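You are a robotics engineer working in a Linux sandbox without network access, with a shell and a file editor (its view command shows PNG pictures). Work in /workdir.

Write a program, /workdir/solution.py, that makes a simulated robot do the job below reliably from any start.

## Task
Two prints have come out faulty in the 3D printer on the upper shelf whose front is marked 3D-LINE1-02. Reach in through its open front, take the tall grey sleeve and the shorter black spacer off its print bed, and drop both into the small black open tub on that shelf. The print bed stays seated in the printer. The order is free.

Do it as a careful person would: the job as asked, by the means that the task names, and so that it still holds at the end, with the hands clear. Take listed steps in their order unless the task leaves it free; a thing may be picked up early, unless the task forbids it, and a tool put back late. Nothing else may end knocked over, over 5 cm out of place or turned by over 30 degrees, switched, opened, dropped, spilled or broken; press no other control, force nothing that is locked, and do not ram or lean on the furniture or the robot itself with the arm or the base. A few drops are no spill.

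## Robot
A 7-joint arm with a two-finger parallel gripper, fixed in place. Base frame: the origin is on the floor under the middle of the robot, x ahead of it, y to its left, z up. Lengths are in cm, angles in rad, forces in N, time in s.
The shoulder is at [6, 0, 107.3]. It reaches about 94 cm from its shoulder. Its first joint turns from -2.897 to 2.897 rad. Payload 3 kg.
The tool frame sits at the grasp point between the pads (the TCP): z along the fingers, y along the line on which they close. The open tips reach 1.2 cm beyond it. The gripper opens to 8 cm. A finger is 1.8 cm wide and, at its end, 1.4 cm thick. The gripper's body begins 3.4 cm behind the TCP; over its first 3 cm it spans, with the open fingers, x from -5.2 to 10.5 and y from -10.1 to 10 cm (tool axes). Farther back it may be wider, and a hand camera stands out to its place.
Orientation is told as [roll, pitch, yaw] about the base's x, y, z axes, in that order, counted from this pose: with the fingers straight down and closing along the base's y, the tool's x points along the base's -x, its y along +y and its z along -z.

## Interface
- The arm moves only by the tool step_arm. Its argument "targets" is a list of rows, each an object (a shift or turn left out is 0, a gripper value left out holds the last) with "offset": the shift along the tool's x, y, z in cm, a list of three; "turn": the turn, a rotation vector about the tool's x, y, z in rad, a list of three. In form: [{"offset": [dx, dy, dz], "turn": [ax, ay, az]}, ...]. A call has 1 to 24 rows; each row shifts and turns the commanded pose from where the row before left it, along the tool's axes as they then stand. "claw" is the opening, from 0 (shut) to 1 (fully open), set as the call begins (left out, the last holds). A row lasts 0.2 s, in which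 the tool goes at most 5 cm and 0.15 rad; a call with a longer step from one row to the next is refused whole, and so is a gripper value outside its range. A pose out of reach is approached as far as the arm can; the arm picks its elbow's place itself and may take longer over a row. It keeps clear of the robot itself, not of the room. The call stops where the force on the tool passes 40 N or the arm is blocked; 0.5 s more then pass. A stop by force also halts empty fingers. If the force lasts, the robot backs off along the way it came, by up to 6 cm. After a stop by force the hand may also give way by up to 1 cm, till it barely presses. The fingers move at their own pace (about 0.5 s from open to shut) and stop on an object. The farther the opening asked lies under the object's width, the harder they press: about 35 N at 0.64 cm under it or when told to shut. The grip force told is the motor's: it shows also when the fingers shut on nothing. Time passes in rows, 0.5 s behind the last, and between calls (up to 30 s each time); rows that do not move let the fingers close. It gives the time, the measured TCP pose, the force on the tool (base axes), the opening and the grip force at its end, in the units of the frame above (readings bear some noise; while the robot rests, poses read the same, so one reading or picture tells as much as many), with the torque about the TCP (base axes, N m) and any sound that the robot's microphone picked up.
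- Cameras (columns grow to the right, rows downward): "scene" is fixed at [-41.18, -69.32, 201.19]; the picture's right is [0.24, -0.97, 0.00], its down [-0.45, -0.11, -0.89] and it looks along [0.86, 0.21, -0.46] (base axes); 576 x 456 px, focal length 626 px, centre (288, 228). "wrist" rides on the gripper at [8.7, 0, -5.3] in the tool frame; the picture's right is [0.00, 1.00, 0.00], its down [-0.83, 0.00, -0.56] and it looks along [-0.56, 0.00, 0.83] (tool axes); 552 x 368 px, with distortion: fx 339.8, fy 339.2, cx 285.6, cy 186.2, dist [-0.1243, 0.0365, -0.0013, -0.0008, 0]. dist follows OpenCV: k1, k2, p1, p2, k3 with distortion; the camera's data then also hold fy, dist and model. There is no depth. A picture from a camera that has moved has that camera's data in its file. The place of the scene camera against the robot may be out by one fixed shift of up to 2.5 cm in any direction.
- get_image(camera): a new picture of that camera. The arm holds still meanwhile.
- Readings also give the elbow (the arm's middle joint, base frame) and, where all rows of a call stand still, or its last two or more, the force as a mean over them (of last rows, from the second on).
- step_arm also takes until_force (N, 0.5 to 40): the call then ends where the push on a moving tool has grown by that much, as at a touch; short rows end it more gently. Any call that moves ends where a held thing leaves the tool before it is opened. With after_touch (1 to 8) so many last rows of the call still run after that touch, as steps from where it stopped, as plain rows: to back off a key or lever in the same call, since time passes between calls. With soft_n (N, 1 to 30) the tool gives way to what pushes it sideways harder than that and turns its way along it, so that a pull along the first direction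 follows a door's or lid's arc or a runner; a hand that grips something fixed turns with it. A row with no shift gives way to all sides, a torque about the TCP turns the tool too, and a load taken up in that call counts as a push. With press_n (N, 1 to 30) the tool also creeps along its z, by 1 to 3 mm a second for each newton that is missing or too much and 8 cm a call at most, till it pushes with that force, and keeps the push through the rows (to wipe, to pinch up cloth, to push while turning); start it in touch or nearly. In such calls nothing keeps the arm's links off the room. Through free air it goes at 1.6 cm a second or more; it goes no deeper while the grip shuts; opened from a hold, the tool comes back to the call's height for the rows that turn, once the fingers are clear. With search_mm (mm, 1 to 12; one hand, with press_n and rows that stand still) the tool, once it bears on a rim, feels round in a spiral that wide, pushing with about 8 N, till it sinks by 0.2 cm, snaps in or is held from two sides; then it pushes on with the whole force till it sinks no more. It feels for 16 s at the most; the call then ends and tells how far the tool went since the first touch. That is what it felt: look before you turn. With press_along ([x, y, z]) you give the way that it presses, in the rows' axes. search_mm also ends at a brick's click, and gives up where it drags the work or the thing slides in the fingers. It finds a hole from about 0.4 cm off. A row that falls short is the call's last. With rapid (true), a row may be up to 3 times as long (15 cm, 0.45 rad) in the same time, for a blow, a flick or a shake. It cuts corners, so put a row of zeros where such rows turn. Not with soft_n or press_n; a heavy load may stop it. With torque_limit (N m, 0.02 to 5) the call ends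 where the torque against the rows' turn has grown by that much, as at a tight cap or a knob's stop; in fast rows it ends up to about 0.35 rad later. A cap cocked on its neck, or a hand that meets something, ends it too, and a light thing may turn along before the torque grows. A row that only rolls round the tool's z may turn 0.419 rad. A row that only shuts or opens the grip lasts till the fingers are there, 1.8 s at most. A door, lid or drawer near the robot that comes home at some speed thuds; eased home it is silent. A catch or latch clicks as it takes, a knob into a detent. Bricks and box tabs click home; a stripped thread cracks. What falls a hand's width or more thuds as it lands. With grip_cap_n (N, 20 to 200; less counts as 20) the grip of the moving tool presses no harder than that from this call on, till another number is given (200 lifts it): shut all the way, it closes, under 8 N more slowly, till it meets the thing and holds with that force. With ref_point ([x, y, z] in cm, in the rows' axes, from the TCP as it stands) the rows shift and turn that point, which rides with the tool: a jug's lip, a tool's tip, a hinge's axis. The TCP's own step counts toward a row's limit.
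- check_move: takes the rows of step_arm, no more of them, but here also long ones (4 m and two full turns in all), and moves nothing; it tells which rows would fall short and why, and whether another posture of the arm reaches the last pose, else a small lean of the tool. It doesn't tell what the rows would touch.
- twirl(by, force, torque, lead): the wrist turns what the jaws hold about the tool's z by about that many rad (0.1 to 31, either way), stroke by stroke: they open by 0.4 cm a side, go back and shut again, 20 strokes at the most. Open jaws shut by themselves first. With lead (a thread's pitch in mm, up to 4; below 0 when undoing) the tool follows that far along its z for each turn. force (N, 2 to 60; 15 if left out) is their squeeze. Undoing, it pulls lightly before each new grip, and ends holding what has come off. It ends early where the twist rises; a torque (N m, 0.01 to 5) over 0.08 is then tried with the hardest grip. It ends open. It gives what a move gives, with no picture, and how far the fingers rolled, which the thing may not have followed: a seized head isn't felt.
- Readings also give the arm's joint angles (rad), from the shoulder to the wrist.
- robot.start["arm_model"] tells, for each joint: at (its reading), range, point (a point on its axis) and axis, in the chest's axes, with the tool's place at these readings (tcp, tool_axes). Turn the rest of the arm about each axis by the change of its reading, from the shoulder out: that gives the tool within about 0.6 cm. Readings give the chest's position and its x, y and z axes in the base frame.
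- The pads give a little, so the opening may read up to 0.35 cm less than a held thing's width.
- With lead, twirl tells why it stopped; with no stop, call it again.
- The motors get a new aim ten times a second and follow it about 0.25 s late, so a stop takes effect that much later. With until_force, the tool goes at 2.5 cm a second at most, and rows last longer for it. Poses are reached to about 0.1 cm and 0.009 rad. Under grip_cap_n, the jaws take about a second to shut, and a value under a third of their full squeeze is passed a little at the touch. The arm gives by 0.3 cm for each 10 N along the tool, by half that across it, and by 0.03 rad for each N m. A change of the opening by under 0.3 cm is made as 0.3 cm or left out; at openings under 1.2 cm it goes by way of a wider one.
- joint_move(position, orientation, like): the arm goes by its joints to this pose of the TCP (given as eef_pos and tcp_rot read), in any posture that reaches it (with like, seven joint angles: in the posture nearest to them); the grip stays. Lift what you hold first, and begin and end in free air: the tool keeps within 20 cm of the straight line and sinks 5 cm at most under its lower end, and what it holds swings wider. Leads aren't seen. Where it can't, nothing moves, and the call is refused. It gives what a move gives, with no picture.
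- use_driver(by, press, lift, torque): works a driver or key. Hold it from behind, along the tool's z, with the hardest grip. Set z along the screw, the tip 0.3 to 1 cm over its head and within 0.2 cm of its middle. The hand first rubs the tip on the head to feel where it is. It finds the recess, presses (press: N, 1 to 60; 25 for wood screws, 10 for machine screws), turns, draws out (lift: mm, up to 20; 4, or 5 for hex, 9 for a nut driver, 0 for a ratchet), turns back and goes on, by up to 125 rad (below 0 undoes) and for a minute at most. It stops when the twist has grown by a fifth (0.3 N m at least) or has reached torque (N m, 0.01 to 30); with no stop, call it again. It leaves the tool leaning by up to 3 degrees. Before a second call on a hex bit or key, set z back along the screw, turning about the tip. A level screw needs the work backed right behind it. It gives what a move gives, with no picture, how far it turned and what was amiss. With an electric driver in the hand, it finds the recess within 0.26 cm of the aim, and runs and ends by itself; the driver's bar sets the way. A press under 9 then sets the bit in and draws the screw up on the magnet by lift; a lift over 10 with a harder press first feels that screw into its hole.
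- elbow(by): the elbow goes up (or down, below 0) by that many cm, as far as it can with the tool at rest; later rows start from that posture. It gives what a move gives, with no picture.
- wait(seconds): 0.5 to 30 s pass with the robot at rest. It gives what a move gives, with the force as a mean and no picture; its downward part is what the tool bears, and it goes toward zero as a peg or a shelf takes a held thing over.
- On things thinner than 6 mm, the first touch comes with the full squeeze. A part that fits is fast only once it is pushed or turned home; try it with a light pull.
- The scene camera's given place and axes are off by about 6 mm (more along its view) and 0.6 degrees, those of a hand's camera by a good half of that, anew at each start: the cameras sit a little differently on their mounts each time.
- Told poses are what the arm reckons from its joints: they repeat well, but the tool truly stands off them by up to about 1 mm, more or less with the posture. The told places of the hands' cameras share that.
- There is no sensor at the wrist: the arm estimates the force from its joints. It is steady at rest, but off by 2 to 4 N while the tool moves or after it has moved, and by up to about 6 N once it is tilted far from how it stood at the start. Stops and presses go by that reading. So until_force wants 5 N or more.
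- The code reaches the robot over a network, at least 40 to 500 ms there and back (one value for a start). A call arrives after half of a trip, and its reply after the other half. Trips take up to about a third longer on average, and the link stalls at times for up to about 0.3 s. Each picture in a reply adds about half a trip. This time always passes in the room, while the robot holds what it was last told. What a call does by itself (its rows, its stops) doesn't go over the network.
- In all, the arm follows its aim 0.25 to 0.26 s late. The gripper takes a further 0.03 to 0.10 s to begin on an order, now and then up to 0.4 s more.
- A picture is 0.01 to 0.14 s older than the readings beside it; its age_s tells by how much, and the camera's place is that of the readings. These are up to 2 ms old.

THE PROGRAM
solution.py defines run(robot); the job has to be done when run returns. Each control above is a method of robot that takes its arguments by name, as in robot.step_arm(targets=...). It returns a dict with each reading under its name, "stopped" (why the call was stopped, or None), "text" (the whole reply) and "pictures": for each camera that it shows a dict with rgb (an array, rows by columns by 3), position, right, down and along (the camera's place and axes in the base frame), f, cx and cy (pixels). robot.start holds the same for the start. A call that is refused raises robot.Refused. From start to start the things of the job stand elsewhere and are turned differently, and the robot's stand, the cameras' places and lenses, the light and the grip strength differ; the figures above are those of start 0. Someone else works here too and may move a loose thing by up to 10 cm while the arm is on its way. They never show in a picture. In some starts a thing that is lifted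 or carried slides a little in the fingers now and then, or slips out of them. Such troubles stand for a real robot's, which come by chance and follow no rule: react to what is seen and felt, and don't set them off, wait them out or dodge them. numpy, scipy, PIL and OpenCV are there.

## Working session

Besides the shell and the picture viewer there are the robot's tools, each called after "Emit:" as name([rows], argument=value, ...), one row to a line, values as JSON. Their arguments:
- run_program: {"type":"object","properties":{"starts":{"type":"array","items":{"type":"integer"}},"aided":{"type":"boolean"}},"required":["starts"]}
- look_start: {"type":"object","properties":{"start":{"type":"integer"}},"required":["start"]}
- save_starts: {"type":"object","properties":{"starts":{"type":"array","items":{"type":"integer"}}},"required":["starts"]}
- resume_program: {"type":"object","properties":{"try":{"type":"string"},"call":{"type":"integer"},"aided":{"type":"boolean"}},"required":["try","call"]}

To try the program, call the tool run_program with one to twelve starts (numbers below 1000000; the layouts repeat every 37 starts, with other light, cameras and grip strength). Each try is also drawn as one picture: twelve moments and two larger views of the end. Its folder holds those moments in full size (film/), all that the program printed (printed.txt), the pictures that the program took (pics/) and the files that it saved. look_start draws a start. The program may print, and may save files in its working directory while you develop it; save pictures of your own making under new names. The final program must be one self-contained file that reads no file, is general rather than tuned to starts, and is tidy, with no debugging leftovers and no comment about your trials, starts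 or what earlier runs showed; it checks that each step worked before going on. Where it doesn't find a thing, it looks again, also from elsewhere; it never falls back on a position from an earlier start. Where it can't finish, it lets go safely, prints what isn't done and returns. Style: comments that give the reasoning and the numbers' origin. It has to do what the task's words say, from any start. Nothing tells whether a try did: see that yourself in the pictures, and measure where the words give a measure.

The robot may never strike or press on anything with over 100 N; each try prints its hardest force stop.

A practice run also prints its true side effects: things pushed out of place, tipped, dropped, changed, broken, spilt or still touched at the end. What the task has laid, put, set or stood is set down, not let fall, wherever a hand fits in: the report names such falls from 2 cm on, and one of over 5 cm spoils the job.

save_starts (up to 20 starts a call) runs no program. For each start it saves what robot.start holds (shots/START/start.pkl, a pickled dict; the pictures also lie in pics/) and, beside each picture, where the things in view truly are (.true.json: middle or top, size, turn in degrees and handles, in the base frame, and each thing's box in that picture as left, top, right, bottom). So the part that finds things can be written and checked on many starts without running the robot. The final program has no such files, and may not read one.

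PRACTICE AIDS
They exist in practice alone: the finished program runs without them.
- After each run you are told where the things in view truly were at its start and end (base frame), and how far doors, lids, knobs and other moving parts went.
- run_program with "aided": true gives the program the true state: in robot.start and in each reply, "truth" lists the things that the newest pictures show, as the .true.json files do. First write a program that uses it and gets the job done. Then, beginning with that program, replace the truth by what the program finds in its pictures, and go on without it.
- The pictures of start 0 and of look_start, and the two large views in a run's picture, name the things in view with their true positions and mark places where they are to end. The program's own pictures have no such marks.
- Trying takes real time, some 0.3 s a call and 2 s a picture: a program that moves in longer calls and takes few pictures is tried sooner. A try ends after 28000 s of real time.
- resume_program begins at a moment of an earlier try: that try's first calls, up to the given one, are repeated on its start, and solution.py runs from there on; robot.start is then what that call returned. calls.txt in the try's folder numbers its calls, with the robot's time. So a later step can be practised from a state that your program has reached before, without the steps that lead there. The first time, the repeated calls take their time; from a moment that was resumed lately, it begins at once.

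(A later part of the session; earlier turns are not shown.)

```bash
cd /workdir; ls; wc -l src/* job0.py dry.py dev.py; cat src/00_head.py src/10_arm.py
```

```text
core.py
dev.py
dry.py
exp2.py
feas.py
feas2.py
job0.py
kin.py
log.pkl
p1.txt
p2.txt
pics
plan1.py
plan_test.py
runs
sheet.py
shots
solution.py
src
start0
tab.py
view
    8 src/00_head.py
  224 src/10_arm.py
  167 src/20_move.py
   93 src/40_plan.py
   57 job0.py
   22 dry.py
   54 dev.py
  625 total
from collections import namedtuple

import cv2
import numpy as np
from scipy import ndimage
from scipy.optimize import least_squares
from scipy.spatial.transform import Rotation

# ---------------------------------------------------------------------------------------------
# Poses (4 x 4 matrices, cm)
# ---------------------------------------------------------------------------------------------

UP = np.array([0.0, 0.0, 1.0])
FINGERS_DOWN = np.diag([-1.0, 1.0, -1.0])  # the tool's axes where tcp_rot reads zero


def pose(position=(0, 0, 0), axes=np.eye(3)):
    matrix = np.zeros(np.broadcast_shapes(np.shape(position)[:-1], axes.shape[:-2]) + (4, 4))
    matrix[..., :3, :3], matrix[..., :3, 3], matrix[..., 3, 3] = axes, position, 1
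    return matrix


def turned(axis, degrees):
    return Rotation.from_euler(axis, degrees, degrees=True).as_matrix()


def moved(matrix, shift):
    return pose(matrix[..., :3, 3] + shift, matrix[..., :3, :3])


def place(matrix, points):
    points = np.asarray(points, float)
    shift = matrix[..., None, :3, 3] if points.ndim > 1 else matrix[..., :3, 3]
    return points @ matrix[..., :3, :3].swapaxes(-1, -2) + shift


def hand(position, yaw, pitch, roll=0.0):
    """Tool poses with the camera on top: yaw turns left, pitch dips the fingers (degrees)."""
    level = np.array([[0.0, 0.0, 1.0], [0.0, -1.0, 0.0], [1.0, 0.0, 0.0]])
    angles = np.stack(np.broadcast_arrays(yaw, pitch, roll), -1)
    return pose(position, turned("ZYX", angles) @ level)


def between(a, b, count):
    """So many poses on the straight way from a to b, b included; a and b may be arrays."""
    a, b = np.broadcast_arrays(a, b)
    share = np.arange(1, count + 1)[:, None] / count
    rest = (a[..., :3, :3].swapaxes(-1, -2) @ b[..., :3, :3]).reshape(-1, 3, 3)
    twists = share * Rotation.from_matrix(rest).as_rotvec()[:, None]
    turns = Rotation.from_rotvec(twists.reshape(-1, 3)).as_matrix()
    a, b = a[..., None, :, :], b[..., None, :, :]
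    return pose(a[..., :3, 3] + share * (b - a)[..., :3, 3],
                a[..., :3, :3] @ turns.reshape(a.shape[:-3] + (count, 3, 3)))


def apart(a, b):
    """Distance (cm) and angle (rad) between two poses."""
    return (np.linalg.norm(b[:3, 3] - a[:3, 3]),
            Rotation.from_matrix(a[:3, :3].T @ b[:3, :3]).magnitude())


def chain(stops, counts):
    """Paths along straight lines through the stops, with so many poses on each leg."""
    stops = np.broadcast_arrays(*stops)
    return np.concatenate([between(*leg) for leg in zip(stops, stops[1:], counts)], -3)


def line(stops, step=2.0):
    """One path through the stops, in steps of at most that many cm and 0.04 rad for each cm."""
    legs = [apart(a, b) for a, b in zip(stops, stops[1:])]
    return chain(stops, [int(max(way, angle / 0.04) / step) + 1 for way, angle in legs])


def evolve(merit, mean, spread, rounds=8, size=120):
    """Cross-entropy search: the parameters with the highest merit, and that merit."""
    random = np.random.default_rng(0)
    mean, spread = np.array(mean, float), np.diag(np.square(spread, dtype=float))
    best = mean
    for _ in range(rounds):
        trials = random.multivariate_normal(mean, spread, size, method="eigh")
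        trials[0], trials[1] = best, mean
        merits = merit(trials)
        elite = trials[np.argsort(-merits)[:size // 8]]
        spread = 0.5 * spread + 0.5 * (elite - mean).T @ (elite - mean) / len(elite)
        best, mean = elite[0], elite.mean(0)
    return best, merits.max()


# ---------------------------------------------------------------------------------------------
# The arm: a Franka Panda. Nothing keeps it off the room, so every move is played through first.
# ---------------------------------------------------------------------------------------------

SHOULDER = (6.0, 0.0, 107.3)
# The maker's link table (a, alpha, d), and how this robot's readings map to its joint angles.
LINKS = [(0, 0, 0), (0, -90, 0), (0, 90, 31.6), (8.25, 90, 0), (-8.25, -90, 38.4), (0, 90, 0),
         (8.8, 90, 0)]
JOINT_SIGN = np.array([1, 1, 1, -1, 1, -1, 1.0])
JOINT_ZERO = np.array([0, 0, 0, 0, 0, np.pi, np.pi / 4])
FLANGE_TO_TOOL = pose((0, 0, 20.7), turned("z", 135))
TOOL = 7  # index of the tool's frame, behind those of the seven links

# Balls that cover the links: frame, centre, radius, and the gap that each is to keep. The
# elbow's place is foreseen less well than the hand's, so it keeps the widest gap.
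ARM_BALLS = [(frame, *ball, gap) for frame, gap, balls in [
    (1, 3.5, [(0, 0, 7.5, 6), (0, -12, 0, 6), (0, -17, 0, 6)]),
    (2, 3.5, [(0, 0, -9, 6), (8.25, 7, 0, 5.6), (8.25, 2, 0, 5.7), (4, 3, -3, 5.7)]),
    (3, 3.5, [(0, 0, 2, 5.7), (0, 0, 7.2, 5.6), (-8.25, 8, 0, 6), (-4, 3, 3, 5.7)]),
    (4, 2.5, [(0, 3.5, 0, 5.3), (0, 8.3, 0, 5.2), (0, 0, -22, 5.8), (0, 4.5, -18, 4.5),
              (0, 7.5, -14, 3.7), (0, 8.5, -10, 3.7), (0, 9, -6, 3.9)]),
    (5, 2.0, [(0, 0, 1.5, 5.3), (4.4, 1, 1, 5), (8.8, 5.2, 0, 4.2), (8.8, 1.5, 0, 4.8),
              (8.8, -2.5, 0, 4.8)]),
    (TOOL, 1.2, [(0, 0, -12.8, 4.7), (2, -6, -12.4, 2.8), (-2, -6, -12.4, 2.8)]),
] for ball in balls]
# The gripper's body as the data sheet gives it (y to 10.1, x from -5.2), and the camera.
ARM_BALLS += [(TOOL, 0, y, z, radius, 0.7) for y in (-7.2, -4.8, -2.4, 0, 2.4, 4.8, 7.2)
              for z, radius in ((-5.3, 2.3), (-7.9, 3.0))]
ARM_BALLS += [(TOOL, side * x, y, z, 1.0, 0.7) for side in (-1, 1) for y in (-9.2, 9.2)
              for x, z in ((1.0, -4.3), (1.2, -6), (1.4, -7.7), (1.5, -9.2))]
ARM_BALLS += [(TOOL, -3.2, 0, -5.4, 2.0, 0.3), (TOOL, 8.9, 0, -6, 2.4, 1.0),
              (TOOL, 5.3, 0, -7.8, 1.8, 1.0)]


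def body_balls(opening):
    """All balls of the robot at this opening of the jaws."""
    fingers = [(TOOL, 0, side * (opening / 2 + out), z, radius, 0.1) for side in (-1, 1)
               for out, z, radius in ((0.7, 0.3, 1.1), (1.0, -1.3, 1.2), (1.4, -2.7, 1.3))]
    return np.array(ARM_BALLS + fingers, float)


def link_frames(joints):
    """Frames of the links and the tool in the base frame, for any array of postures."""
    angles = np.asarray(joints) * JOINT_SIGN + JOINT_ZERO
    frames, frame = [], pose(SHOULDER)
    for k, (a, alpha, d) in enumerate(LINKS):
        spin = np.zeros(angles.shape[:-1] + (4, 4))
        spin[..., 0, 0] = spin[..., 1, 1] = np.cos(angles[..., k])
        spin[..., 1, 0] = np.sin(angles[..., k])
        spin[..., 0, 1] = -spin[..., 1, 0]
        spin[..., 2, 2] = spin[..., 3, 3] = 1
        spin[..., 2, 3] = d
        frame = frame @ pose((a, 0, 0), turned("x", alpha)) @ spin
        frames.append(frame)
    return np.stack(frames + [frame @ FLANGE_TO_TOOL], axis=-3)


def pose_error(frames, goal):
    """Jacobian and the way from the tool to the goal; 30 cm weigh as much as one radian."""
    tool = frames[..., TOOL, :, :]
    axes = frames[..., :TOOL, :3, 2] * JOINT_SIGN[:, None]
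    levers = tool[..., None, :3, 3] - frames[..., :TOOL, :3, 3]
    jacobian = np.concatenate([np.cross(axes, levers) / 30, axes], -1).swapaxes(-1, -2)
    twist = 0.5 * np.cross(tool[..., :3, :3], goal[..., :3, :3], axis=-2).sum(-1)
    return jacobian, np.concatenate([(goal[..., :3, 3] - tool[..., :3, 3]) / 30, twist], -1)


def replay(joints, paths):
    """Postures along each of the tool's paths, and by how much (cm) each pose is missed.

    step_arm takes the least joint motion for each row, which is what the pseudo-inverse gives.
    """
    joints = np.array(np.broadcast_to(joints, (len(paths), 7)))
    postures, misses = [], []
    frames = link_frames(joints)
    for goal in paths.swapaxes(0, 1):
        for share in (0.5, 1.0, 1.0):
            jacobian, error = pose_error(frames, goal)
            square = jacobian @ jacobian.swapaxes(1, 2) + 1e-3 * np.eye(6)
            change = (jacobian.swapaxes(1, 2) @ np.linalg.solve(square, error[..., None]))[..., 0]
            joints = joints + np.clip(share * change, -0.3, 0.3)
            frames = link_frames(joints)
        postures.append(joints)
        misses.append(30 * np.linalg.norm(pose_error(frames, goal)[1], axis=-1))
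    return np.stack(postures, 1), np.stack(misses, 1)


def box(u, v, z):
    """An upright box as (pose, half sizes), from its three ranges."""
    ranges = np.array([u, v, z], float)
    return pose(ranges.mean(1)), np.ptp(ranges, axis=1) / 2


def plank(v, a, b, depth):
    """A box whose front edge runs from a to b, both (u, z), and which reaches depth behind it."""
    (u0, z0), (u1, z1) = a, b
    axes = turned("y", np.degrees(np.arctan2(u1 - u0, z1 - z0)))
    centre = np.array([(u0 + u1) / 2, np.mean(v), (z0 + z1) / 2]) + axes[:, 0] * depth / 2
    return pose(centre, axes), np.array([depth, np.ptp(v), np.hypot(u1 - u0, z1 - z0)]) / 2


def gaps(points, boxes):
    """Distance from each point to the nearest of the boxes; below zero inside of one."""
    nearest = np.full(points.shape[:-1], np.inf)
    for frame, half in boxes:
        out = np.abs((points - frame[:3, 3]) @ frame[:3, :3]) - half
        x, y, z = np.moveaxis(out, -1, 0)
        outside = np.sqrt(np.maximum(x, 0) ** 2 + np.maximum(y, 0) ** 2 + np.maximum(z, 0) ** 2)
        nearest = np.minimum(nearest, outside + np.minimum(np.maximum(np.maximum(x, y), z), 0))
    return nearest


# The robot's own mast with its head, in the base frame.
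MAST = [box((-20.5, -14.5), (14.5, 20.5), (70, 165)), box((-24, -7), (10.5, 25), (154, 167))]

# ---------------------------------------------------------------------------------------------
# The furniture in the printer's frame: the origin is on the floor under the middle of the bed,
# u points into the printer, v to the left, z up. Sizes are measured with the hand camera.
# ---------------------------------------------------------------------------------------------

SHELF_Z, DECK_Z, BED_Z, ROOF_Z = 138.9, 144.8, 148.5, 175.5
FRONT_U, SIDE_V = -16.5, 29.2

FURNITURE = [
    box((-27, 40), (-49.3, 250), (130.5, SHELF_Z)),          # shelf with its front beam
    box((-27, 40), (-49.3, 250), (0, 92)),                   # what stands on the shelf below
    box((-26.5, -21.3), (-49.3, -42.5), (0, 250)),           # the rack's upright
    box((-33, -26), (-50, -46), (125, 135)),                 # hook on it
    box((-22, 40), (-47, -44), (138, 143.5)),                # level brace
    plank((-47.2, -44.2), (-22.2, 141), (12.4, 190), 2.6),   # slanted brace
    box((-300, 40), (-90, -50), (0, 250)),                   # lamp, wall and the next rack
    box((-97, -74), (41, 62), (0, 100)),                     # post in the aisle
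    box((-19, 30), (42, 70), (SHELF_Z, 175)),                # dry box
    box((-21, -18), (35, 38), (SHELF_Z, 143)),               # spare part on the shelf
    box((FRONT_U, 16.5), (-SIDE_V, SIDE_V), (SHELF_Z, DECK_Z)),
    box((-17.4, -16), (22.5, 25), (140, 143.5)),             # power switch
    box((-8, 8), (-17.5, 17.5), (DECK_Z, BED_Z)),
    box((-9.8, 9), (-13, 13), (DECK_Z, 148)),                # the bed's carrier
    box((-1.2, 1.2), (-19, 19), (DECK_Z, 148.4)),
    box((8.5, 16.5), (-SIDE_V, SIDE_V), (DECK_Z, ROOF_Z)),   # back wall with the bed's lift
    box((FRONT_U, 16.5), (-SIDE_V, SIDE_V), (167.8, ROOF_Z)),
    box((-5, 8), (15, 27), (163.5, 168)),                    # parked print head
] + [plank(v, *edge) for v in ((-SIDE_V, -27.9), (27.9, SIDE_V))  # side walls: slant and foot
     for edge in (((-3, 149.7), (2, 168.5), 12), ((-11, DECK_Z), (-3, 149.7), 5))]
```

```bash
cd /workdir; cat src/20_move.py src/40_plan.py job0.py dry.py dev.py
```

```text
class Trouble(Exception):
    """A step did not work out; the text tells what was seen or felt."""


class Arm:
    """Moves the robot, with all poses given in the printer's frame."""

    def __init__(self, robot):
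        self.robot = robot
        self.reading = robot.start
        self.limits = np.array(robot.start["arm_model"]["range"], float)
        self.printer = np.eye(4)  # the printer's frame in the base frame
        self.opening = 8.0        # of the jaws, cm
        self.load = []            # balls (x, y, z, radius) round what the jaws hold
        self.things = []          # boxes round the loose things

    @property
    def joints(self):
        return np.array(self.reading["joint angles"], float)

    @property
    def tool_in_base(self):
        axes = Rotation.from_euler("xyz", self.reading["tcp_rot"]).as_matrix() @ FINGERS_DOWN
        return pose(self.reading["eef_pos"], axes)

    @property
    def tool(self):
        return np.linalg.inv(self.printer) @ self.tool_in_base

    @property
    def shoulder(self):
        return place(np.linalg.inv(self.printer), SHOULDER)

    def balls(self):
        held = np.array([(TOOL, *ball, 0.1) for ball in self.load], float).reshape(-1, 6)
        return np.vstack([body_balls(self.opening), held])

    def hand_slack(self, tools):
        """Room to spare (cm) round the hand alone at these poses."""
        balls = self.balls()
        balls = balls[balls[:, 0] == TOOL]
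        found = gaps(place(tools, balls[:, 1:4]), FURNITURE + self.things)
        return (found - balls[:, 4] - balls[:, 5]).min(-1)

    def foresee(self, paths, joints=None):
        """Room to spare (cm) at each pose of each path, and the postures along them.

        Nearness to a joint's stop and poses out of reach count as lack of room too.
        """
        postures, misses = replay(self.joints if joints is None else joints, self.printer @ paths)
        balls, frames = self.balls(), link_frames(postures)
        centres = np.concatenate([place(frames[..., k, :, :], balls[balls[:, 0] == k, 1:4])
                                  for k in range(TOOL + 1)], -2)
        found = np.minimum(gaps(centres, MAST), gaps(place(np.linalg.inv(self.printer), centres),
                                                     FURNITURE + self.things))
        slack = (found - balls[:, 4] - balls[:, 5]).min(-1)
        to_stop = np.minimum(postures - self.limits[:, 0], self.limits[:, 1] - postures).min(-1)
        return np.minimum(slack, np.minimum(25 * (to_stop - 0.04), 8 - 30 * misses)), postures

    def command(self, **order):
        self.reading = self.robot.step_arm(**order)
        return self.reading

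    def follow(self, path, guard=None):
        """Run along a path. With a guard (N) the tool goes slowly and stops at such a push."""
        for first in range(0, len(path), 24):
            poses = np.concatenate([self.tool[None], path[first:first + 24]])
            steps = np.linalg.inv(poses[:-1]) @ poses[1:]
            rows = [{"offset": step[:3, 3].tolist(),
                     "turn": Rotation.from_matrix(step[:3, :3]).as_rotvec().tolist()}
                    for step in steps]
            self.command(targets=rows, **({"until_force": guard} if guard else {}))
            way, angle = apart(self.tool, poses[-1])
            if self.reading["stopped"] or way > 0.8 or angle > 0.05:
                raise Trouble(f"the move ended early ({self.reading['stopped'] or 'fell short'})")

    def set_jaws(self, opening):
        """Open or shut the jaws; the still rows outlast their half second and the order's delay."""
        self.command(targets=[{}] * 4, claw=opening / 8)
        self.opening = max(opening, self.reading["grip_width"])
        return self.reading["grip_width"]

    def route(self, goal, room=1.5):
        """Stops of a clear way to the goal: straight if that keeps the room (cm) to spare.

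        Otherwise two stops on the way are shifted and turned till it does. Near its ends a
        way can't have more room than the ends themselves have.
        """
        start = self.tool
        thirds = between(start, goal, 3)[:2]
        way, angle = apart(start, goal)
        count = int(np.clip(max(way / 4.5, angle / 0.25), 1, 9)) + 1
        share = np.arange(1, 3 * count + 1) / (3 * count)
        ends = self.hand_slack(np.array([start, goal]))
        wanted = np.minimum(room, np.minimum(ends[0] + 0.25 * way * share,
                                             ends[1] + 0.25 * way * (1 - share)))

        def stops(changes):
            changes = changes.reshape(-1, 6)
            turns = Rotation.from_rotvec(changes[:, 3:] / 25).as_matrix().reshape(-1, 2, 3, 3)
            vias = pose(thirds[:, :3, 3] + changes[:, :3].reshape(-1, 2, 3),
                        turns @ thirds[:, :3, :3])
            return [start, vias[:, 0], vias[:, 1], goal]

        def slack(changes):
            return self.foresee(chain(stops(changes), [count] * 3))[0]

        def merit(changes):
            lack = np.maximum(wanted - slack(changes), 0)
            return -np.square(lack).sum(1) - 0.004 * np.square(changes).sum(1)

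        best = np.zeros((1, 12))
        if (wanted - slack(best)).max() > 0.2:
            best = evolve(merit, best[0], np.full(12, 2.5))[0][None]
            if slack(best).min() < min(ends[0], 0) - 0.3:
                raise Trouble("there is no clear way for the arm")
        return [start] + [via[0] for via in stops(best)[1:3]] + [goal]

    def go(self, goal, step=2.0, guard=None):
        self.follow(line(self.route(goal), step), guard)

    def bearing(self, point):
        """Direction from the shoulder to a point, in degrees."""
        u, v = np.subtract(point[:2], self.shoulder[:2])
        return np.degrees(np.arctan2(v, u))

    def unfold(self):
        """Go from any posture to a pose that overlooks the printer, with the camera on top.

        The hand has to roll by half a turn, so the way is drawn in joint space: a straight line
        with three sine waves laid over each joint. The printer's place is known only to about
        4 cm so far, so that much room is sought. The way also decides where the elbow stays,
        so a round trip to the bed and the tub counts toward its merit.
        """
        start, to_printer = self.joints, np.linalg.inv(self.printer)
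        share = np.arange(1, 25)[:, None] / 24
        waves = np.sin(np.pi * share * [1, 2, 3]) / [1, 2, 3]
        trip = [hand((-21, 4, 154), self.bearing((0, 4)) / 2, 25),
                hand((-8, 8, 153), self.bearing((0, 8)) / 2, 28),
                hand((-15, -20, 153), -40, 28), hand((-13, -35, 151), -55, 28)]

        def paths(trials):
            u, yaw, pitch = np.clip(trials[:, :3], (-34, -35, 8), (-25, 35, 25)).T
            goals = hand(np.c_[u, (u + 10) * np.tan(np.radians(yaw)), 153 + 0.3 * pitch], yaw, pitch)
            # Elbow up, facing the goal, and the last joint half a turn round, as its range allows.
            ahead = place(self.printer @ goals, (0, 0, -12)) - SHOULDER
            ends = np.tile([0, -0.8, 0, 2.0, 0, 1.2, -3.0], (len(trials), 1))
            ends[:, 0] = np.arctan2(ahead[:, 1], ahead[:, 0])
            ends = replay(ends, between(link_frames(ends)[:, TOOL], self.printer @ goals, 10))[0]
            postures = start + share * (ends[:, -1:] - start) + waves @ trials[:, 3:].reshape(-1, 3, 7)
            return to_printer @ link_frames(postures)[:, :, TOOL]

        def merit(trials):
            way = paths(trials)
            slack, postures = self.foresee(np.hstack([way, chain([way[:, -1]] + trip, [2, 2, 4, 2])]))
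            return -(np.square(np.maximum(4.5 - slack[:, :24], 0)).sum(1)
                     + 10 * np.square(np.maximum(1.0 - slack, 0)).sum(1)
                     + 20 * np.square(np.diff(postures[:, :24], axis=1)).sum((1, 2)))

        best = evolve(merit, np.r_[-29, self.bearing((0, 0)) / 2, 15, np.zeros(21)],
                      np.r_[3, 12, 5, np.full(21, 0.35)], rounds=16, size=160)[0]
        way = paths(best[None])[0]
        if self.foresee(way[None])[0][0, 3:].min() < -1:
            raise Trouble("there is no clear way to the printer's front")
        self.follow(line([self.tool, *way], step=3.0))


# ---------------------------------------------------------------------------------------------
# The loose things, and where the hand takes and leaves them
# ---------------------------------------------------------------------------------------------

# A print is a tube with a wider foot ring. Its frame is at its middle, z pointing to the top.
Kind = namedtuple("Kind", "name length radius foot_radius")
SLEEVE = Kind("grey sleeve", 6.4, 1.2, 1.5)
SPACER = Kind("black spacer", 4.0, 0.95, 1.25)

TUB_HALF = np.array([3.1, 4.5])  # outside, at the rim; the tub's frame is on the floor under it
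TUB_WALL = 0.2
RIM_Z = 146.7


def print_box(kind, frame):
    return frame, np.array([kind.foot_radius, kind.foot_radius, kind.length / 2])


def tub_boxes(tub):
    """The tub's four walls."""
    (x, y), z = TUB_HALF, (SHELF_Z, RIM_Z)
    walls = [box((side * x, side * (x - TUB_WALL)), (-y, y), z) for side in (-1, 1)]
    walls += [box((-x, x), (side * y, side * (y - TUB_WALL)), z) for side in (-1, 1)]
    return [(tub @ frame, half) for frame, half in walls]


def print_balls(kind, frame):
    """Balls inside a print's outline, along its axis."""
    reach = kind.length / 2 - kind.radius
    centres = place(frame, np.linspace(-reach, reach, 4)[:, None] * UP)
    return [(*centre, kind.radius) for centre in centres]


def plan_grip(arm, kind, frame):
    """Poses before and at the grip of a standing print.

    The hand comes in level, as the roof leaves the camera only about 2 cm. A dip near 28 degrees
    keeps the gripper's body off the bed and the wrist under the roof.
    """
    spot = place(frame, (0, 0, 0.7 if kind is SLEEVE else 0.5))

    def poses(trials):
        yaw, pitch = trials.T
        grips = hand(spot, yaw, pitch)
        back = -7 * np.c_[np.cos(np.radians(yaw)), np.sin(np.radians(yaw)), 0 * yaw]
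        return moved(grips, back), grips

    def slack(trials):
        ready, grips = poses(trials)
        return arm.foresee(chain([arm.tool, ready, grips], [4, 4]))[0][:, 3:]

    def merit(trials):
        return (-np.square(np.maximum(1.2 - slack(trials), 0)).sum(1)
                - np.square((trials - wish) / (40, 15)).sum(1))

    wish = np.array([arm.bearing(spot) / 2, 28])
    best = evolve(merit, wish, (15, 6), rounds=5, size=64)[0][None]
    if slack(best).min() < -0.3:
        raise Trouble(f"the hand can't get round the {kind.name}")
    return [stop[0] for stop in poses(best)]


def plan_release(arm, kind, held, tub, taken=()):
    """Tool pose from which the held print falls into the tub, with the hand clear all round."""
    axis = place(held, np.array([-0.5, 0, 0.5])[:, None] * kind.length * UP)
    radii = np.array([kind.foot_radius, kind.radius, 0])

    def measures(trials):
        tools = hand(trials[:, :3], *trials[:, 3:].T)
        slack = arm.foresee(between(arm.tool, tools, 6))[0][:, -1]
        points = place(np.linalg.inv(tub) @ tools, axis)
        margin = ((TUB_HALF - TUB_WALL - np.abs(points[..., :2])).min(-1) - radii).min(-1)
        return slack, margin, points

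    def merit(trials):
        slack, margin, points = measures(trials)
        lean = np.linalg.norm(points[:, 2, :2] - points[:, 0, :2], axis=1) / kind.length
        value = (np.minimum(np.minimum(slack + 0.7, margin), 1.2) + 0.1 * np.minimum(slack, 1.5)
                 + 0.1 * margin - 0.1 * (points[:, 0, 2] - SHELF_Z) - lean ** 2)
        for spot in taken:
            value -= 0.15 * np.maximum(3 - np.linalg.norm(points[:, 0, :2] - spot, axis=1), 0)
        return value

    found = [evolve(merit, (*tub[:2, 3], RIM_Z + 3, yaw, 28, 0), (1, 1, 1, 12, 10, 10), rounds=10)
             for yaw in (-35, -65)]
    best = max(found, key=lambda result: result[1])[0]
    slack, margin, points = measures(best[None])
    print("release", np.round(best, 1), slack, margin, points[0, 0])
    if slack[0] < -0.3 or margin[0] < 0.5:
        raise Trouble("the hand can't get over the tub")
    return hand(best[:3], *best[3:]), points[0, 0, :2]

import pickle
np.set_printoptions(suppress=True,precision=2,linewidth=200)
def run(robot):
    T=lambda r: r['truth'] if isinstance(r['truth'],list) else r['truth']['things']
    sl=[x for x in T(robot.start) if x['name']=='printed sleeve'][0]
    Rz=turned('z',sl['yaw']+90);W=pose(np.array([*sl['centre'][:2],0])-Rz@[-4.5,-1.4,0],Rz);inv=np.linalg.inv(W)
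    arm=Arm(robot);arm.printer=W;log=[];K={}
    def note(r):
        for x in T(r):
            p=place(inv,x['centre'])
            if x['name']=='purge tub':k='tub';f=pose((p[0],p[1],0),turned('z',x['yaw']-sl['yaw']-90))
            elif x['name']=='printed sleeve':k=SLEEVE;f=pose(p)
            elif x['name']=='printed spacer' and p[1]<34:k=SPACER;f=pose(p)
            else:continue
            if k in K and np.linalg.norm(K[k][:3,3]-f[:3,3])>0.2: print('   MOVED',x['name'],K[k][:3,3],'->',p,'tilt',x['tilt'],'yaw',x['yaw'],'t',arm.reading['clock'])
            K[k]=f
    note(robot.start)
    def look(tag,cam='wrist'):
        r=robot.get_image(camera=cam);note(r)
        log.append(dict(tag=tag,cam=r['pictures'][cam],truth=T(r),W=W,reading={k:v for k,v in arm.reading.items() if k not in('pictures','truth')}));pickle.dump(log,open('log.pkl','wb'))
    left=[SPACER,SLEEVE]
    def world(skip=None): arm.things=tub_boxes(K['tub'])+[print_box(k,K[k]) for k in left if k is not skip]
    try:
        world();arm.unfold();look('survey')
        arm.go(hand((-26,-21,157),-35,20));look('tub1')
        arm.go(hand((-21,-29,158),-50,28));look('tub2')
        taken=[]
        for kind in list(left):
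            arm.go(hand((-21,2,154),arm.bearing((0,0))/2,18));look('bed');world()
            arm.set_jaws(7)
            for k in range(3):
                world(kind);ready,grip=plan_grip(arm,kind,K[kind]);was=K[kind];world()
                arm.go(ready);look('ready')
                if np.allclose(was,K[kind],atol=0.2):break
            world(kind);arm.follow(line([arm.tool,grip],1.0),guard=12);look('at')
            w=arm.set_jaws(0);print(kind.name,'width',w,arm.reading['finger_force'],arm.reading['force'],arm.reading['clock'])
            held=np.linalg.inv(arm.tool)@K[kind];left.remove(kind)
            arm.follow(line([arm.tool,moved(arm.tool,1.2*UP)],0.5),guard=15);print('lifted',arm.reading['force'],arm.reading['grip_width']);look('lifted')
            arm.load=print_balls(kind,held)
            for k in range(3):
                world();rel,spot=plan_release(arm,kind,held,K['tub'],taken);was=K['tub']
                h=rel[:3,2]*[1,1,0];pre=moved(rel,-6*h/np.linalg.norm(h));pre[2,3]=max(rel[2,3]+2,RIM_Z+1+kind.length/2+0.7)
                if k==0: arm.go(hand((-12,-14,arm.tool[2,3]),-20,28))
                arm.go(pre);look('pre')
                if np.allclose(was,K['tub'],atol=0.2):break
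            over=rel.copy();over[2,3]=pre[2,3]
            print('slack',arm.foresee(line([arm.tool,over,rel],1.0)[None])[0])
            arm.follow(line([arm.tool,over],1.0),guard=12);look('over');arm.follow(line([arm.tool,rel],1.0),guard=12);look('rel')
            print('tool err',apart(arm.tool,rel),arm.reading['force'],arm.reading['grip_width'])
            arm.set_jaws(w+1.5);arm.load=[];print(arm.reading['text'].split('elbow')[1][20:].replace('\n',' | '));look('dropped');taken.append(spot)
            arm.follow(line([arm.tool,over],1.0),guard=12);arm.set_jaws(8);look('after')
            arm.go(pre);look('after2')
        arm.go(hand((-21,-29,158),-50,28));look('tub2')
    except Trouble as e:
        print('TROUBLE',e,arm.reading['text'].replace('\n',' | '),arm.tool[:3,3])
        robot.wait(seconds=2);look('trouble');look('trouble','scene')
import sys,time,dev,os,importlib
import solution as S
from solution import *
class R:
    class Refused(Exception):pass
    def __init__(s,k):
        d,t=dev.load(k);d['truth']=t;s.start=d;s.q=np.array(d['joint angles']);s.w=8;s.t=0;s.T=link_frames(s.q)[TOOL]
        o,a=dev.frame_from_truth(t);s.a=Arm(s);s.a.printer=pose(o,dev.rz(a));s.worst=[]
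    def step_arm(s,targets,claw=None,**k):
        P=[]
        for r in targets:
            assert np.linalg.norm(r.get('offset',0))<=5 and np.linalg.norm(r.get('turn',0))<=0.15
            s.T=s.T@pose(r.get('offset',[0,0,0]),Rotation.from_rotvec(r.get('turn',[0,0,0])).as_matrix());P.append(s.T)
        if claw is not None:s.w=max(8*claw,2.2)
        s.a.opening=s.w
        sl,q=s.a.foresee((np.linalg.inv(s.a.printer)@np.array(P))[None],s.q);s.q=q[0,-1];s.worst.append(sl.min());s.t+=0.2*len(P)+.7
        T=link_frames(s.q)[TOOL]
        return {'clock':s.t,'stopped':None,'eef_pos':T[:3,3],'tcp_rot':Rotation.from_matrix(T[:3,:3]@FINGERS_DOWN).as_euler('xyz'),'joint angles':s.q,'force':0,'text':'elbow','grip_width':s.w,'finger_force':0}
    def get_image(s,camera):return {'pictures':{camera:0},'truth':s.start['truth']}
    def wait(s,**k):pass
for k in map(int,sys.argv[1:]):
    t0=time.time();r=R(k);print('=====',k);S.run(r);print('worst',np.round(r.worst,1).tolist(),r.q,'%.0fs'%(time.time()-t0),r.t)
import pickle, json, numpy as np, cv2
def rz(a):
    c,s=np.cos(a),np.sin(a); return np.array([[c,-s,0],[s,c,0],[0,0,1.]])
def frame_from_truth(things):
    sl=[x for x in things if x['name']=='printed sleeve'][0]
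    a=np.radians(sl['yaw']+90)
    R=rz(a); o=np.array([*sl['centre'][:2],0])-R@np.array([-4.5,-1.4,0])
    return o,a
def load(s):
    d=pickle.load(open(f'shots/{s}/start.pkl','rb'))
    t=json.load(open(f'shots/{s}/pics/000_scene.true.json'))['things']
    return d,t
def project(cam,P):
    P=np.atleast_2d(P)-cam['position'];R=np.array([cam['right'],cam['down'],cam['along']]);c=P@R.T
    x,y=c[:,0]/c[:,2],c[:,1]/c[:,2]
    if 'dist' in cam:
        k1,k2,p1,p2,k3=cam['dist'];r=x*x+y*y;g=1+k1*r+k2*r*r+k3*r**3
        x,y=x*g+2*p1*x*y+p2*(r+2*x*x),y*g+p1*(r+2*y*y)+2*p2*x*y
    return np.c_[cam['f']*x+cam['cx'],cam.get('fy',cam['f'])*y+cam['cy']],c[:,2]
def ray(cam,uv):
    K=np.array([[cam['f'],0,cam['cx']],[0,cam.get('fy',cam['f']),cam['cy']],[0,0,1]])
    n=cv2.undistortPointsIter(np.array(uv,float).reshape(-1,1,2),K,np.array(cam.get('dist',np.zeros(5)),float),None,None,(3,30,1e-8)).reshape(-1,2)
    d=np.c_[n,np.ones(len(n))]@np.array([cam['right'],cam['down'],cam['along']]);return d/np.linalg.norm(d,axis=1)[:,None]
def show(cam,g=0.6,z=1):
    im=(255*(cam['rgb']/255.)**g).astype(np.uint8)[:,:,::-1].copy()
    return cv2.resize(im,None,fx=z,fy=z,interpolation=cv2.INTER_CUBIC)
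def local(cam,o,a):
    R=rz(a);c=dict(cam);c['position']=R.T@(np.array(cam['position'])-o)
    for k in('right','down','along'):c[k]=R.T@np.array(cam[k])
    return c
def rectify(cam,org,ex,ey,w,h,ppc,g=0.6):
    xs,ys=np.meshgrid(np.arange(int(w*ppc))/ppc,np.arange(int(h*ppc))/ppc)
    P=np.array(org)+xs.reshape(-1,1)*np.array(ex)+ys.reshape(-1,1)*np.array(ey)
    uv,z=project(cam,P);
    c=(P-cam['position'])@np.array([cam['right'],cam['down'],cam['along']]).T
    uv[(z<=0)|(np.hypot(c[:,0],c[:,1])>1.4*z)]=-10
    m=uv.reshape(*xs.shape,2).astype(np.float32)
    return cv2.remap(show(cam,g),m[...,0],m[...,1],cv2.INTER_CUBIC)
def ticks(im,x0,sx,y0,sy,ppc,step=5):
    h,w=im.shape[:2]
    for k in range(-300,300):
        x=(k-x0)*sx*ppc;y=(k-y0)*sy*ppc
        if 0<=x<w:
            cv2.line(im,(int(round(x)),0),(int(round(x)),12 if k%step==0 else 5),(0,255,255),1)
            if k%step==0:cv2.putText(im,str(k),(int(x)-10,26),0,0.4,(0,255,255),1)
        if 0<=y<h:
            cv2.line(im,(0,int(round(y))),(12 if k%step==0 else 5,int(round(y))),(0,255,255),1)
            if k%step==0:cv2.putText(im,str(k),(14,int(y)+4),0,0.4,(0,255,255),1)
    return im
def tri(obs):
    A=np.zeros((3,3));b=np.zeros(3)
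    for c,uv in obs:
        d=ray(c,[uv])[0];M=np.eye(3)-np.outer(d,d);A+=M;b+=M@c['position']
    P=np.linalg.solve(A,b);return P.round(2),[round(float(np.linalg.norm(project(c,P)[0][0]-uv)),1) for c,uv in obs]
```

Emit:
run_program(starts=[1,2,3], aided=true)

```text
start 1: the program ran to its end; ended at 36 s after 15 calls; force stops 0; side effects: none; picture: runs/006_start1/film.png
truly, at the start (base frame, cm): printed sleeve middle [47.4, -40.3, 151.7], turned -135.0 degrees; purge tub middle [19.7, -63.3, 142.8], turned -72.0 degrees; printed spacer middle [53.4, -33.6, 150.5], turned -135.0 degrees; upper right printer power switch middle [56.5, -13.8, 142.0], turned to 11.0 degrees (shut -11.0, open 11.0)
truly, at the end (base frame, cm): printed sleeve middle [47.4, -40.3, 151.7], turned -135.0 degrees; purge tub middle [19.7, -63.3, 142.8], turned -72.0 degrees; printed spacer middle [57.7, -37.4, 150.5], turned -135.0 degrees; print bed middle [51.5, -42.5, 148.1], turned -135.0 degrees; upper right printer middle [51.5, -42.5, 157.2], turned -135.0 degrees; upper right printer bed lift middle [54.1, -45.1, 146.6], slid to -0.0 (shut -0.2, open 16.9); upper right printer power switch middle [56.5, -13.8, 142.0], turned to 11.0 degrees (shut -11.0, open 11.0); upper right printer top lid middle [50.7, -41.6, 175.2], turned to -0.0 degrees (shut 0.0, open 100.0)
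truly, parts that move: upper right printer power switch turns from -11 (shut) to 11 (open) degrees: 11 at the start, 11 to 11 on the way, 11 at the end; upper right printer bed lift slides from -2 (shut) to 169 (open) mm: -0 at the start, -0 to -0 on the way, -0 at the end; upper right printer top lid turns from 0 (shut) to 100 (open) degrees: -0 at the start, -0 to -0 on the way, -0 at the end; upper right printer start key slides from 0 (shut) to 2 (open) mm: -0 at the start, -0 to -0 on the way, -0 at the end; upper right printer bed-down key slides from 0 (shut) to 2 (open) mm: -0 at the start, -0 to -0 on the way, -0 at the end
   MOVED printed spacer [ -4.99   7.58 150.5 ] -> [  0.73   7.93 150.5 ] tilt 0 yaw -135.0 t 31.6
TROUBLE the hand can't get round the black spacer clock: 31.6 | eef_pos: [48.92, -28.21, 151.0] | tcp_rot: [0.004, 1.028, 2.267] | force: [-1.5, 0.1, 0.8] | torque: [-0.12, 0.03, 0.02] | grip_width: 7.0 | finger_force: 0.1 | joint angles: [0.609, -0.656, -0.618, 1.759, -1.136, 1.197, -2.299] | elbow: [-2.68, -11.91, 136.4] | joints allow a turn about the tool's z of: [4.538, -1.396] | chest position: [-0.01, 0.01, 107.31] | chest axes: [[1.0, 0.0, 0.0001], [0.0, 1.0, 0.0], [-0.0001, 0.0, 1.0]] [-11.97   8.22 151.  ]

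start 2: the program ran to its end; ended at 102 s after 57 calls; force stops 0; side effects: none; picture: runs/006_start2/film.png
truly, at the start (base frame, cm): printed sleeve middle [54.4, -40.3, 151.7], turned -135.0 degrees; purge tub middle [25.2, -63.8, 142.8], turned -40.0 degrees; printed spacer middle [60.5, -33.6, 150.5], turned -135.0 degrees
truly, at the end (base frame, cm): printed sleeve middle [24.2, -65.1, 142.5], turned 174.0 degrees; purge tub middle [25.2, -63.8, 142.8], turned -40.0 degrees; printed spacer middle [65.2, -36.8, 150.5], turned -135.0 degrees; upper right printer bed-down key middle [29.6, -48.2, 141.7], slid to -0.0 (shut 0.0, open 0.2); upper right printer start key middle [32.9, -44.8, 141.7], slid to -0.0 (shut 0.0, open 0.2); print bed middle [58.6, -42.5, 148.1], turned -135.0 degrees; upper right printer middle [58.6, -42.5, 157.2], turned -135.0 degrees; upper right printer top lid middle [57.8, -41.6, 175.2], turned to -0.0 degrees (shut 0.0, open 100.0); upper right printer bed lift middle [61.2, -45.1, 146.6], slid to -0.0 (shut -0.2, open 16.9)
truly, parts that move: upper right printer top lid turns from 0 (shut) to 100 (open) degrees: -0 at the start, -0 to -0 on the way, -0 at the end; upper right printer bed lift slides from -2 (shut) to 169 (open) mm: -0 at the start, -0 to -0 on the way, -0 at the end; upper right printer start key slides from 0 (shut) to 2 (open) mm: -0 at the start, -0 to -0 on the way, -0 at the end; upper right printer bed-down key slides from 0 (shut) to 2 (open) mm: -0 at the start, -0 to -0 on the way, -0 at the end; upper right printer power switch turns from -11 (shut) to 11 (open) degrees: 11 at the start, 11 to 11 on the way, 11 at the end
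   MOVED printed spacer [ -4.92   7.65 150.5 ] -> [  0.66   8.71 150.5 ] tilt 0 yaw -135.0 t 33.8
black spacer width 0.0 18.1 [0.3, -1.3, -1.3] 35.9
lifted [-1.1, -1.2, -1.5] 0.0
release [-12.9 -35.1 148.9 -47.2  40.3  -0.6] [0.85] [1.65] [ -0.     0.88 145.46]
slack [[0.63 0.61 0.8  1.15 1.53 1.41 0.96 1.38 1.38 0.85]]
tool err (np.float64(0.09590403583243985), 0.004138021467890752) [1.8, -2.1, -1.4] 0.0
31] | joints allow a turn about the tool's z of: [4.538, -1.222] | chest position: [-0.0, 0.02, 107.3] | chest axes: [[1.0, 0.0, 0.0], [0.0, 1.0, 0.0], [0.0, 0.0, 1.0]]
grey sleeve width 2.3 26.1 [-1.9, -2.6, -1.2] 74.7
lifted [-1.1, -1.6, -2.0] 2.31
   MOVED printed sleeve [ -4.5  -1.4 151.7] -> [ -4.43  -1.33 152.1 ] tilt 1 yaw -132.0 t 75.9
release [ -8.3 -40.3 150.2 -51.9  29.4   0.6] [0.67] [1.19] [ -0.02  -1.61 146.36]
   MOVED printed sleeve [ -4.43  -1.33 152.1 ] -> [-12.   -35.62 150.9 ] tilt 1 yaw 173.0 t 85.5
slack [[ 1.24  0.86  0.44 -0.01 -0.43 -0.82 -0.29  0.27  0.66]]
   MOVED printed sleeve [-12.   -35.62 150.9 ] -> [ -8.32 -40.15 150.7 ] tilt 2 yaw 173.0 t 88.9
   MOVED printed sleeve [ -8.32 -40.15 150.7 ] -> [ -8.25 -40.36 148.7 ] tilt 1 yaw 174.0 t 90.7
tool err (np.float64(0.0423128913310061), 0.0058209278650864105) [1.1, -1.6, -1.6] 2.31
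1] | joints allow a turn about the tool's z of: [4.538, -1.222] | chest position: [-0.0, 0.02, 107.3] | chest axes: [[1.0, 0.0, 0.0], [0.0, 1.0, 0.0], [0.0, 0.0, 1.0]]
   MOVED printed sleeve [ -8.25 -40.36 148.7 ] -> [ -8.32 -40.29 142.5 ] tilt 0 yaw 174.0 t 92.6

start 3: the program ran to its end; ended at 117 s after 57 calls; force stops 0; side effects: none; picture: runs/006_start3/film.png
truly, at the start (base frame, cm): printed sleeve middle [58.0, 50.9, 151.7], turned -45.0 degrees; purge tub middle [73.9, 18.2, 142.8], turned -81.0 degrees; printed spacer middle [51.3, 56.9, 150.5], turned -45.0 degrees; upper right printer bed-down key middle [65.9, 26.0, 141.7], slid to -0.0 (shut 0.0, open 0.2); upper right printer start key middle [62.5, 29.4, 141.7], slid to -0.0 (shut 0.0, open 0.2)
truly, at the end (base frame, cm): printed sleeve middle [72.6, 19.2, 142.6], turned -94.0 degrees; purge tub middle [73.8, 18.1, 142.8], turned -80.0 degrees; printed spacer middle [71.3, 17.0, 141.3], turned -86.0 degrees; upper right printer bed-down key middle [65.9, 26.0, 141.7], slid to -0.0 (shut 0.0, open 0.2); upper right printer start key middle [62.5, 29.4, 141.7], slid to -0.0 (shut 0.0, open 0.2); print bed middle [60.2, 55.1, 148.1], turned -45.0 degrees; upper right printer middle [60.2, 55.1, 157.2], turned -45.0 degrees; upper right printer top lid middle [59.3, 54.2, 175.2], turned to -0.0 degrees (shut 0.0, open 100.0); upper right printer bed lift middle [62.7, 57.7, 146.6], slid to -0.0 (shut -0.2, open 16.9)
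truly, parts that move: upper right printer bed-down key slides from 0 (shut) to 2 (open) mm: -0 at the start, -0 to -0 on the way, -0 at the end; upper right printer start key slides from 0 (shut) to 2 (open) mm: -0 at the start, -0 to -0 on the way, -0 at the end; upper right printer power switch turns from -11 (shut) to 11 (open) degrees: 11 at the start, 11 to 11 on the way, 11 at the end; upper right printer top lid turns from 0 (shut) to 100 (open) degrees: -0 at the start, -0 to -0 on the way, -0 at the end; upper right printer bed lift slides from -2 (shut) to 169 (open) mm: -0 at the start, -0 to -0 on the way, -0 at the end
black spacer width 1.8 32.0 [-0.6, 0.9, 1.5] 42.2
lifted [0.6, 1.1, 1.3] 1.8
   MOVED printed spacer [ -4.99   7.58 150.5 ] -> [ -4.99   7.58 151.7 ] tilt 0 yaw -45.0 t 43.7
release [-17.5 -34.7 147.9 -60.8  30.   -1. ] [0.54] [1.57] [ -0.08  -1.44 145.4 ]
   MOVED printed spacer [ -4.99   7.58 151.7 ] -> [-20.48 -29.54 149.8 ] tilt 1 yaw -104.0 t 53.0
slack [[1.48 1.1  1.04 1.29 1.83 2.26 1.63 1.09 0.54]]
   MOVED printed spacer [-20.48 -29.54 149.8 ] -> [-17.58 -34.7  149.9 ] tilt 1 yaw -105.0 t 57.0
   MOVED printed spacer [-17.58 -34.7  149.9 ] -> [-17.65 -34.78 147.4 ] tilt 1 yaw -105.0 t 59.5
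tool err (np.float64(0.08255677986071791), 0.006226652046736843) [0.1, -0.2, 1.2] 1.8
1] | joints allow a turn about the tool's z of: [4.363, -1.222] | chest position: [0.01, 0.0, 107.29] | chest axes: [[1.0, 0.0, 0.0], [0.0, 1.0, 0.0], [0.0, 0.0, 1.0]]
   MOVED printed spacer [-17.65 -34.78 147.4 ] -> [-17.79 -35.34 141.3 ] tilt 0 yaw -104.0 t 61.9
grey sleeve width 2.31 32.0 [-0.1, 0.9, 1.6] 86.8
lifted [-0.8, 0.6, 0.0] 2.31
   MOVED printed sleeve [ -4.5  -1.4 151.7] -> [ -4.43  -1.47 152.9 ] tilt 0 yaw -45.0 t 88.2
release [-15.2 -37.5 149.6 -60.8  34.9   2.5] [1.14] [1.23] [  0.17   1.55 145.84]
   MOVED printed sleeve [ -4.43  -1.47 152.9 ] -> [-18.36 -32.09 150.9 ] tilt 7 yaw -107.0 t 98.0
slack [[1.19 1.35 1.56 1.8  2.06 1.84 1.61 1.62 1.51 1.15]]
   MOVED printed sleeve [-18.36 -32.09 150.9 ] -> [-15.32 -37.39 150.9 ] tilt 7 yaw -107.0 t 102.0
   MOVED printed sleeve [-15.32 -37.39 150.9 ] -> [-15.32 -37.39 149.1 ] tilt 8 yaw -106.0 t 104.2
tool err (np.float64(0.14236159928123024), 0.005840523761055508) [0.0, 1.5, 0.1] 2.31
59] | joints allow a turn about the tool's z of: [4.887, -1.047] | chest position: [0.01, 0.0, 107.29] | chest axes: [[1.0, 0.0, 0.0], [0.0, 1.0, 0.0], [0.0, 0.0, 1.0]]
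   MOVED printed sleeve [-15.32 -37.39 149.1 ] -> [-16.59 -34.14 142.6 ] tilt 45 yaw -94.0 t 106.6
   MOVED printed spacer [-17.94 -35.48 141.3 ] -> [-19.07 -34.78 141.3 ] tilt 0 yaw -86.0 t 106.6
```

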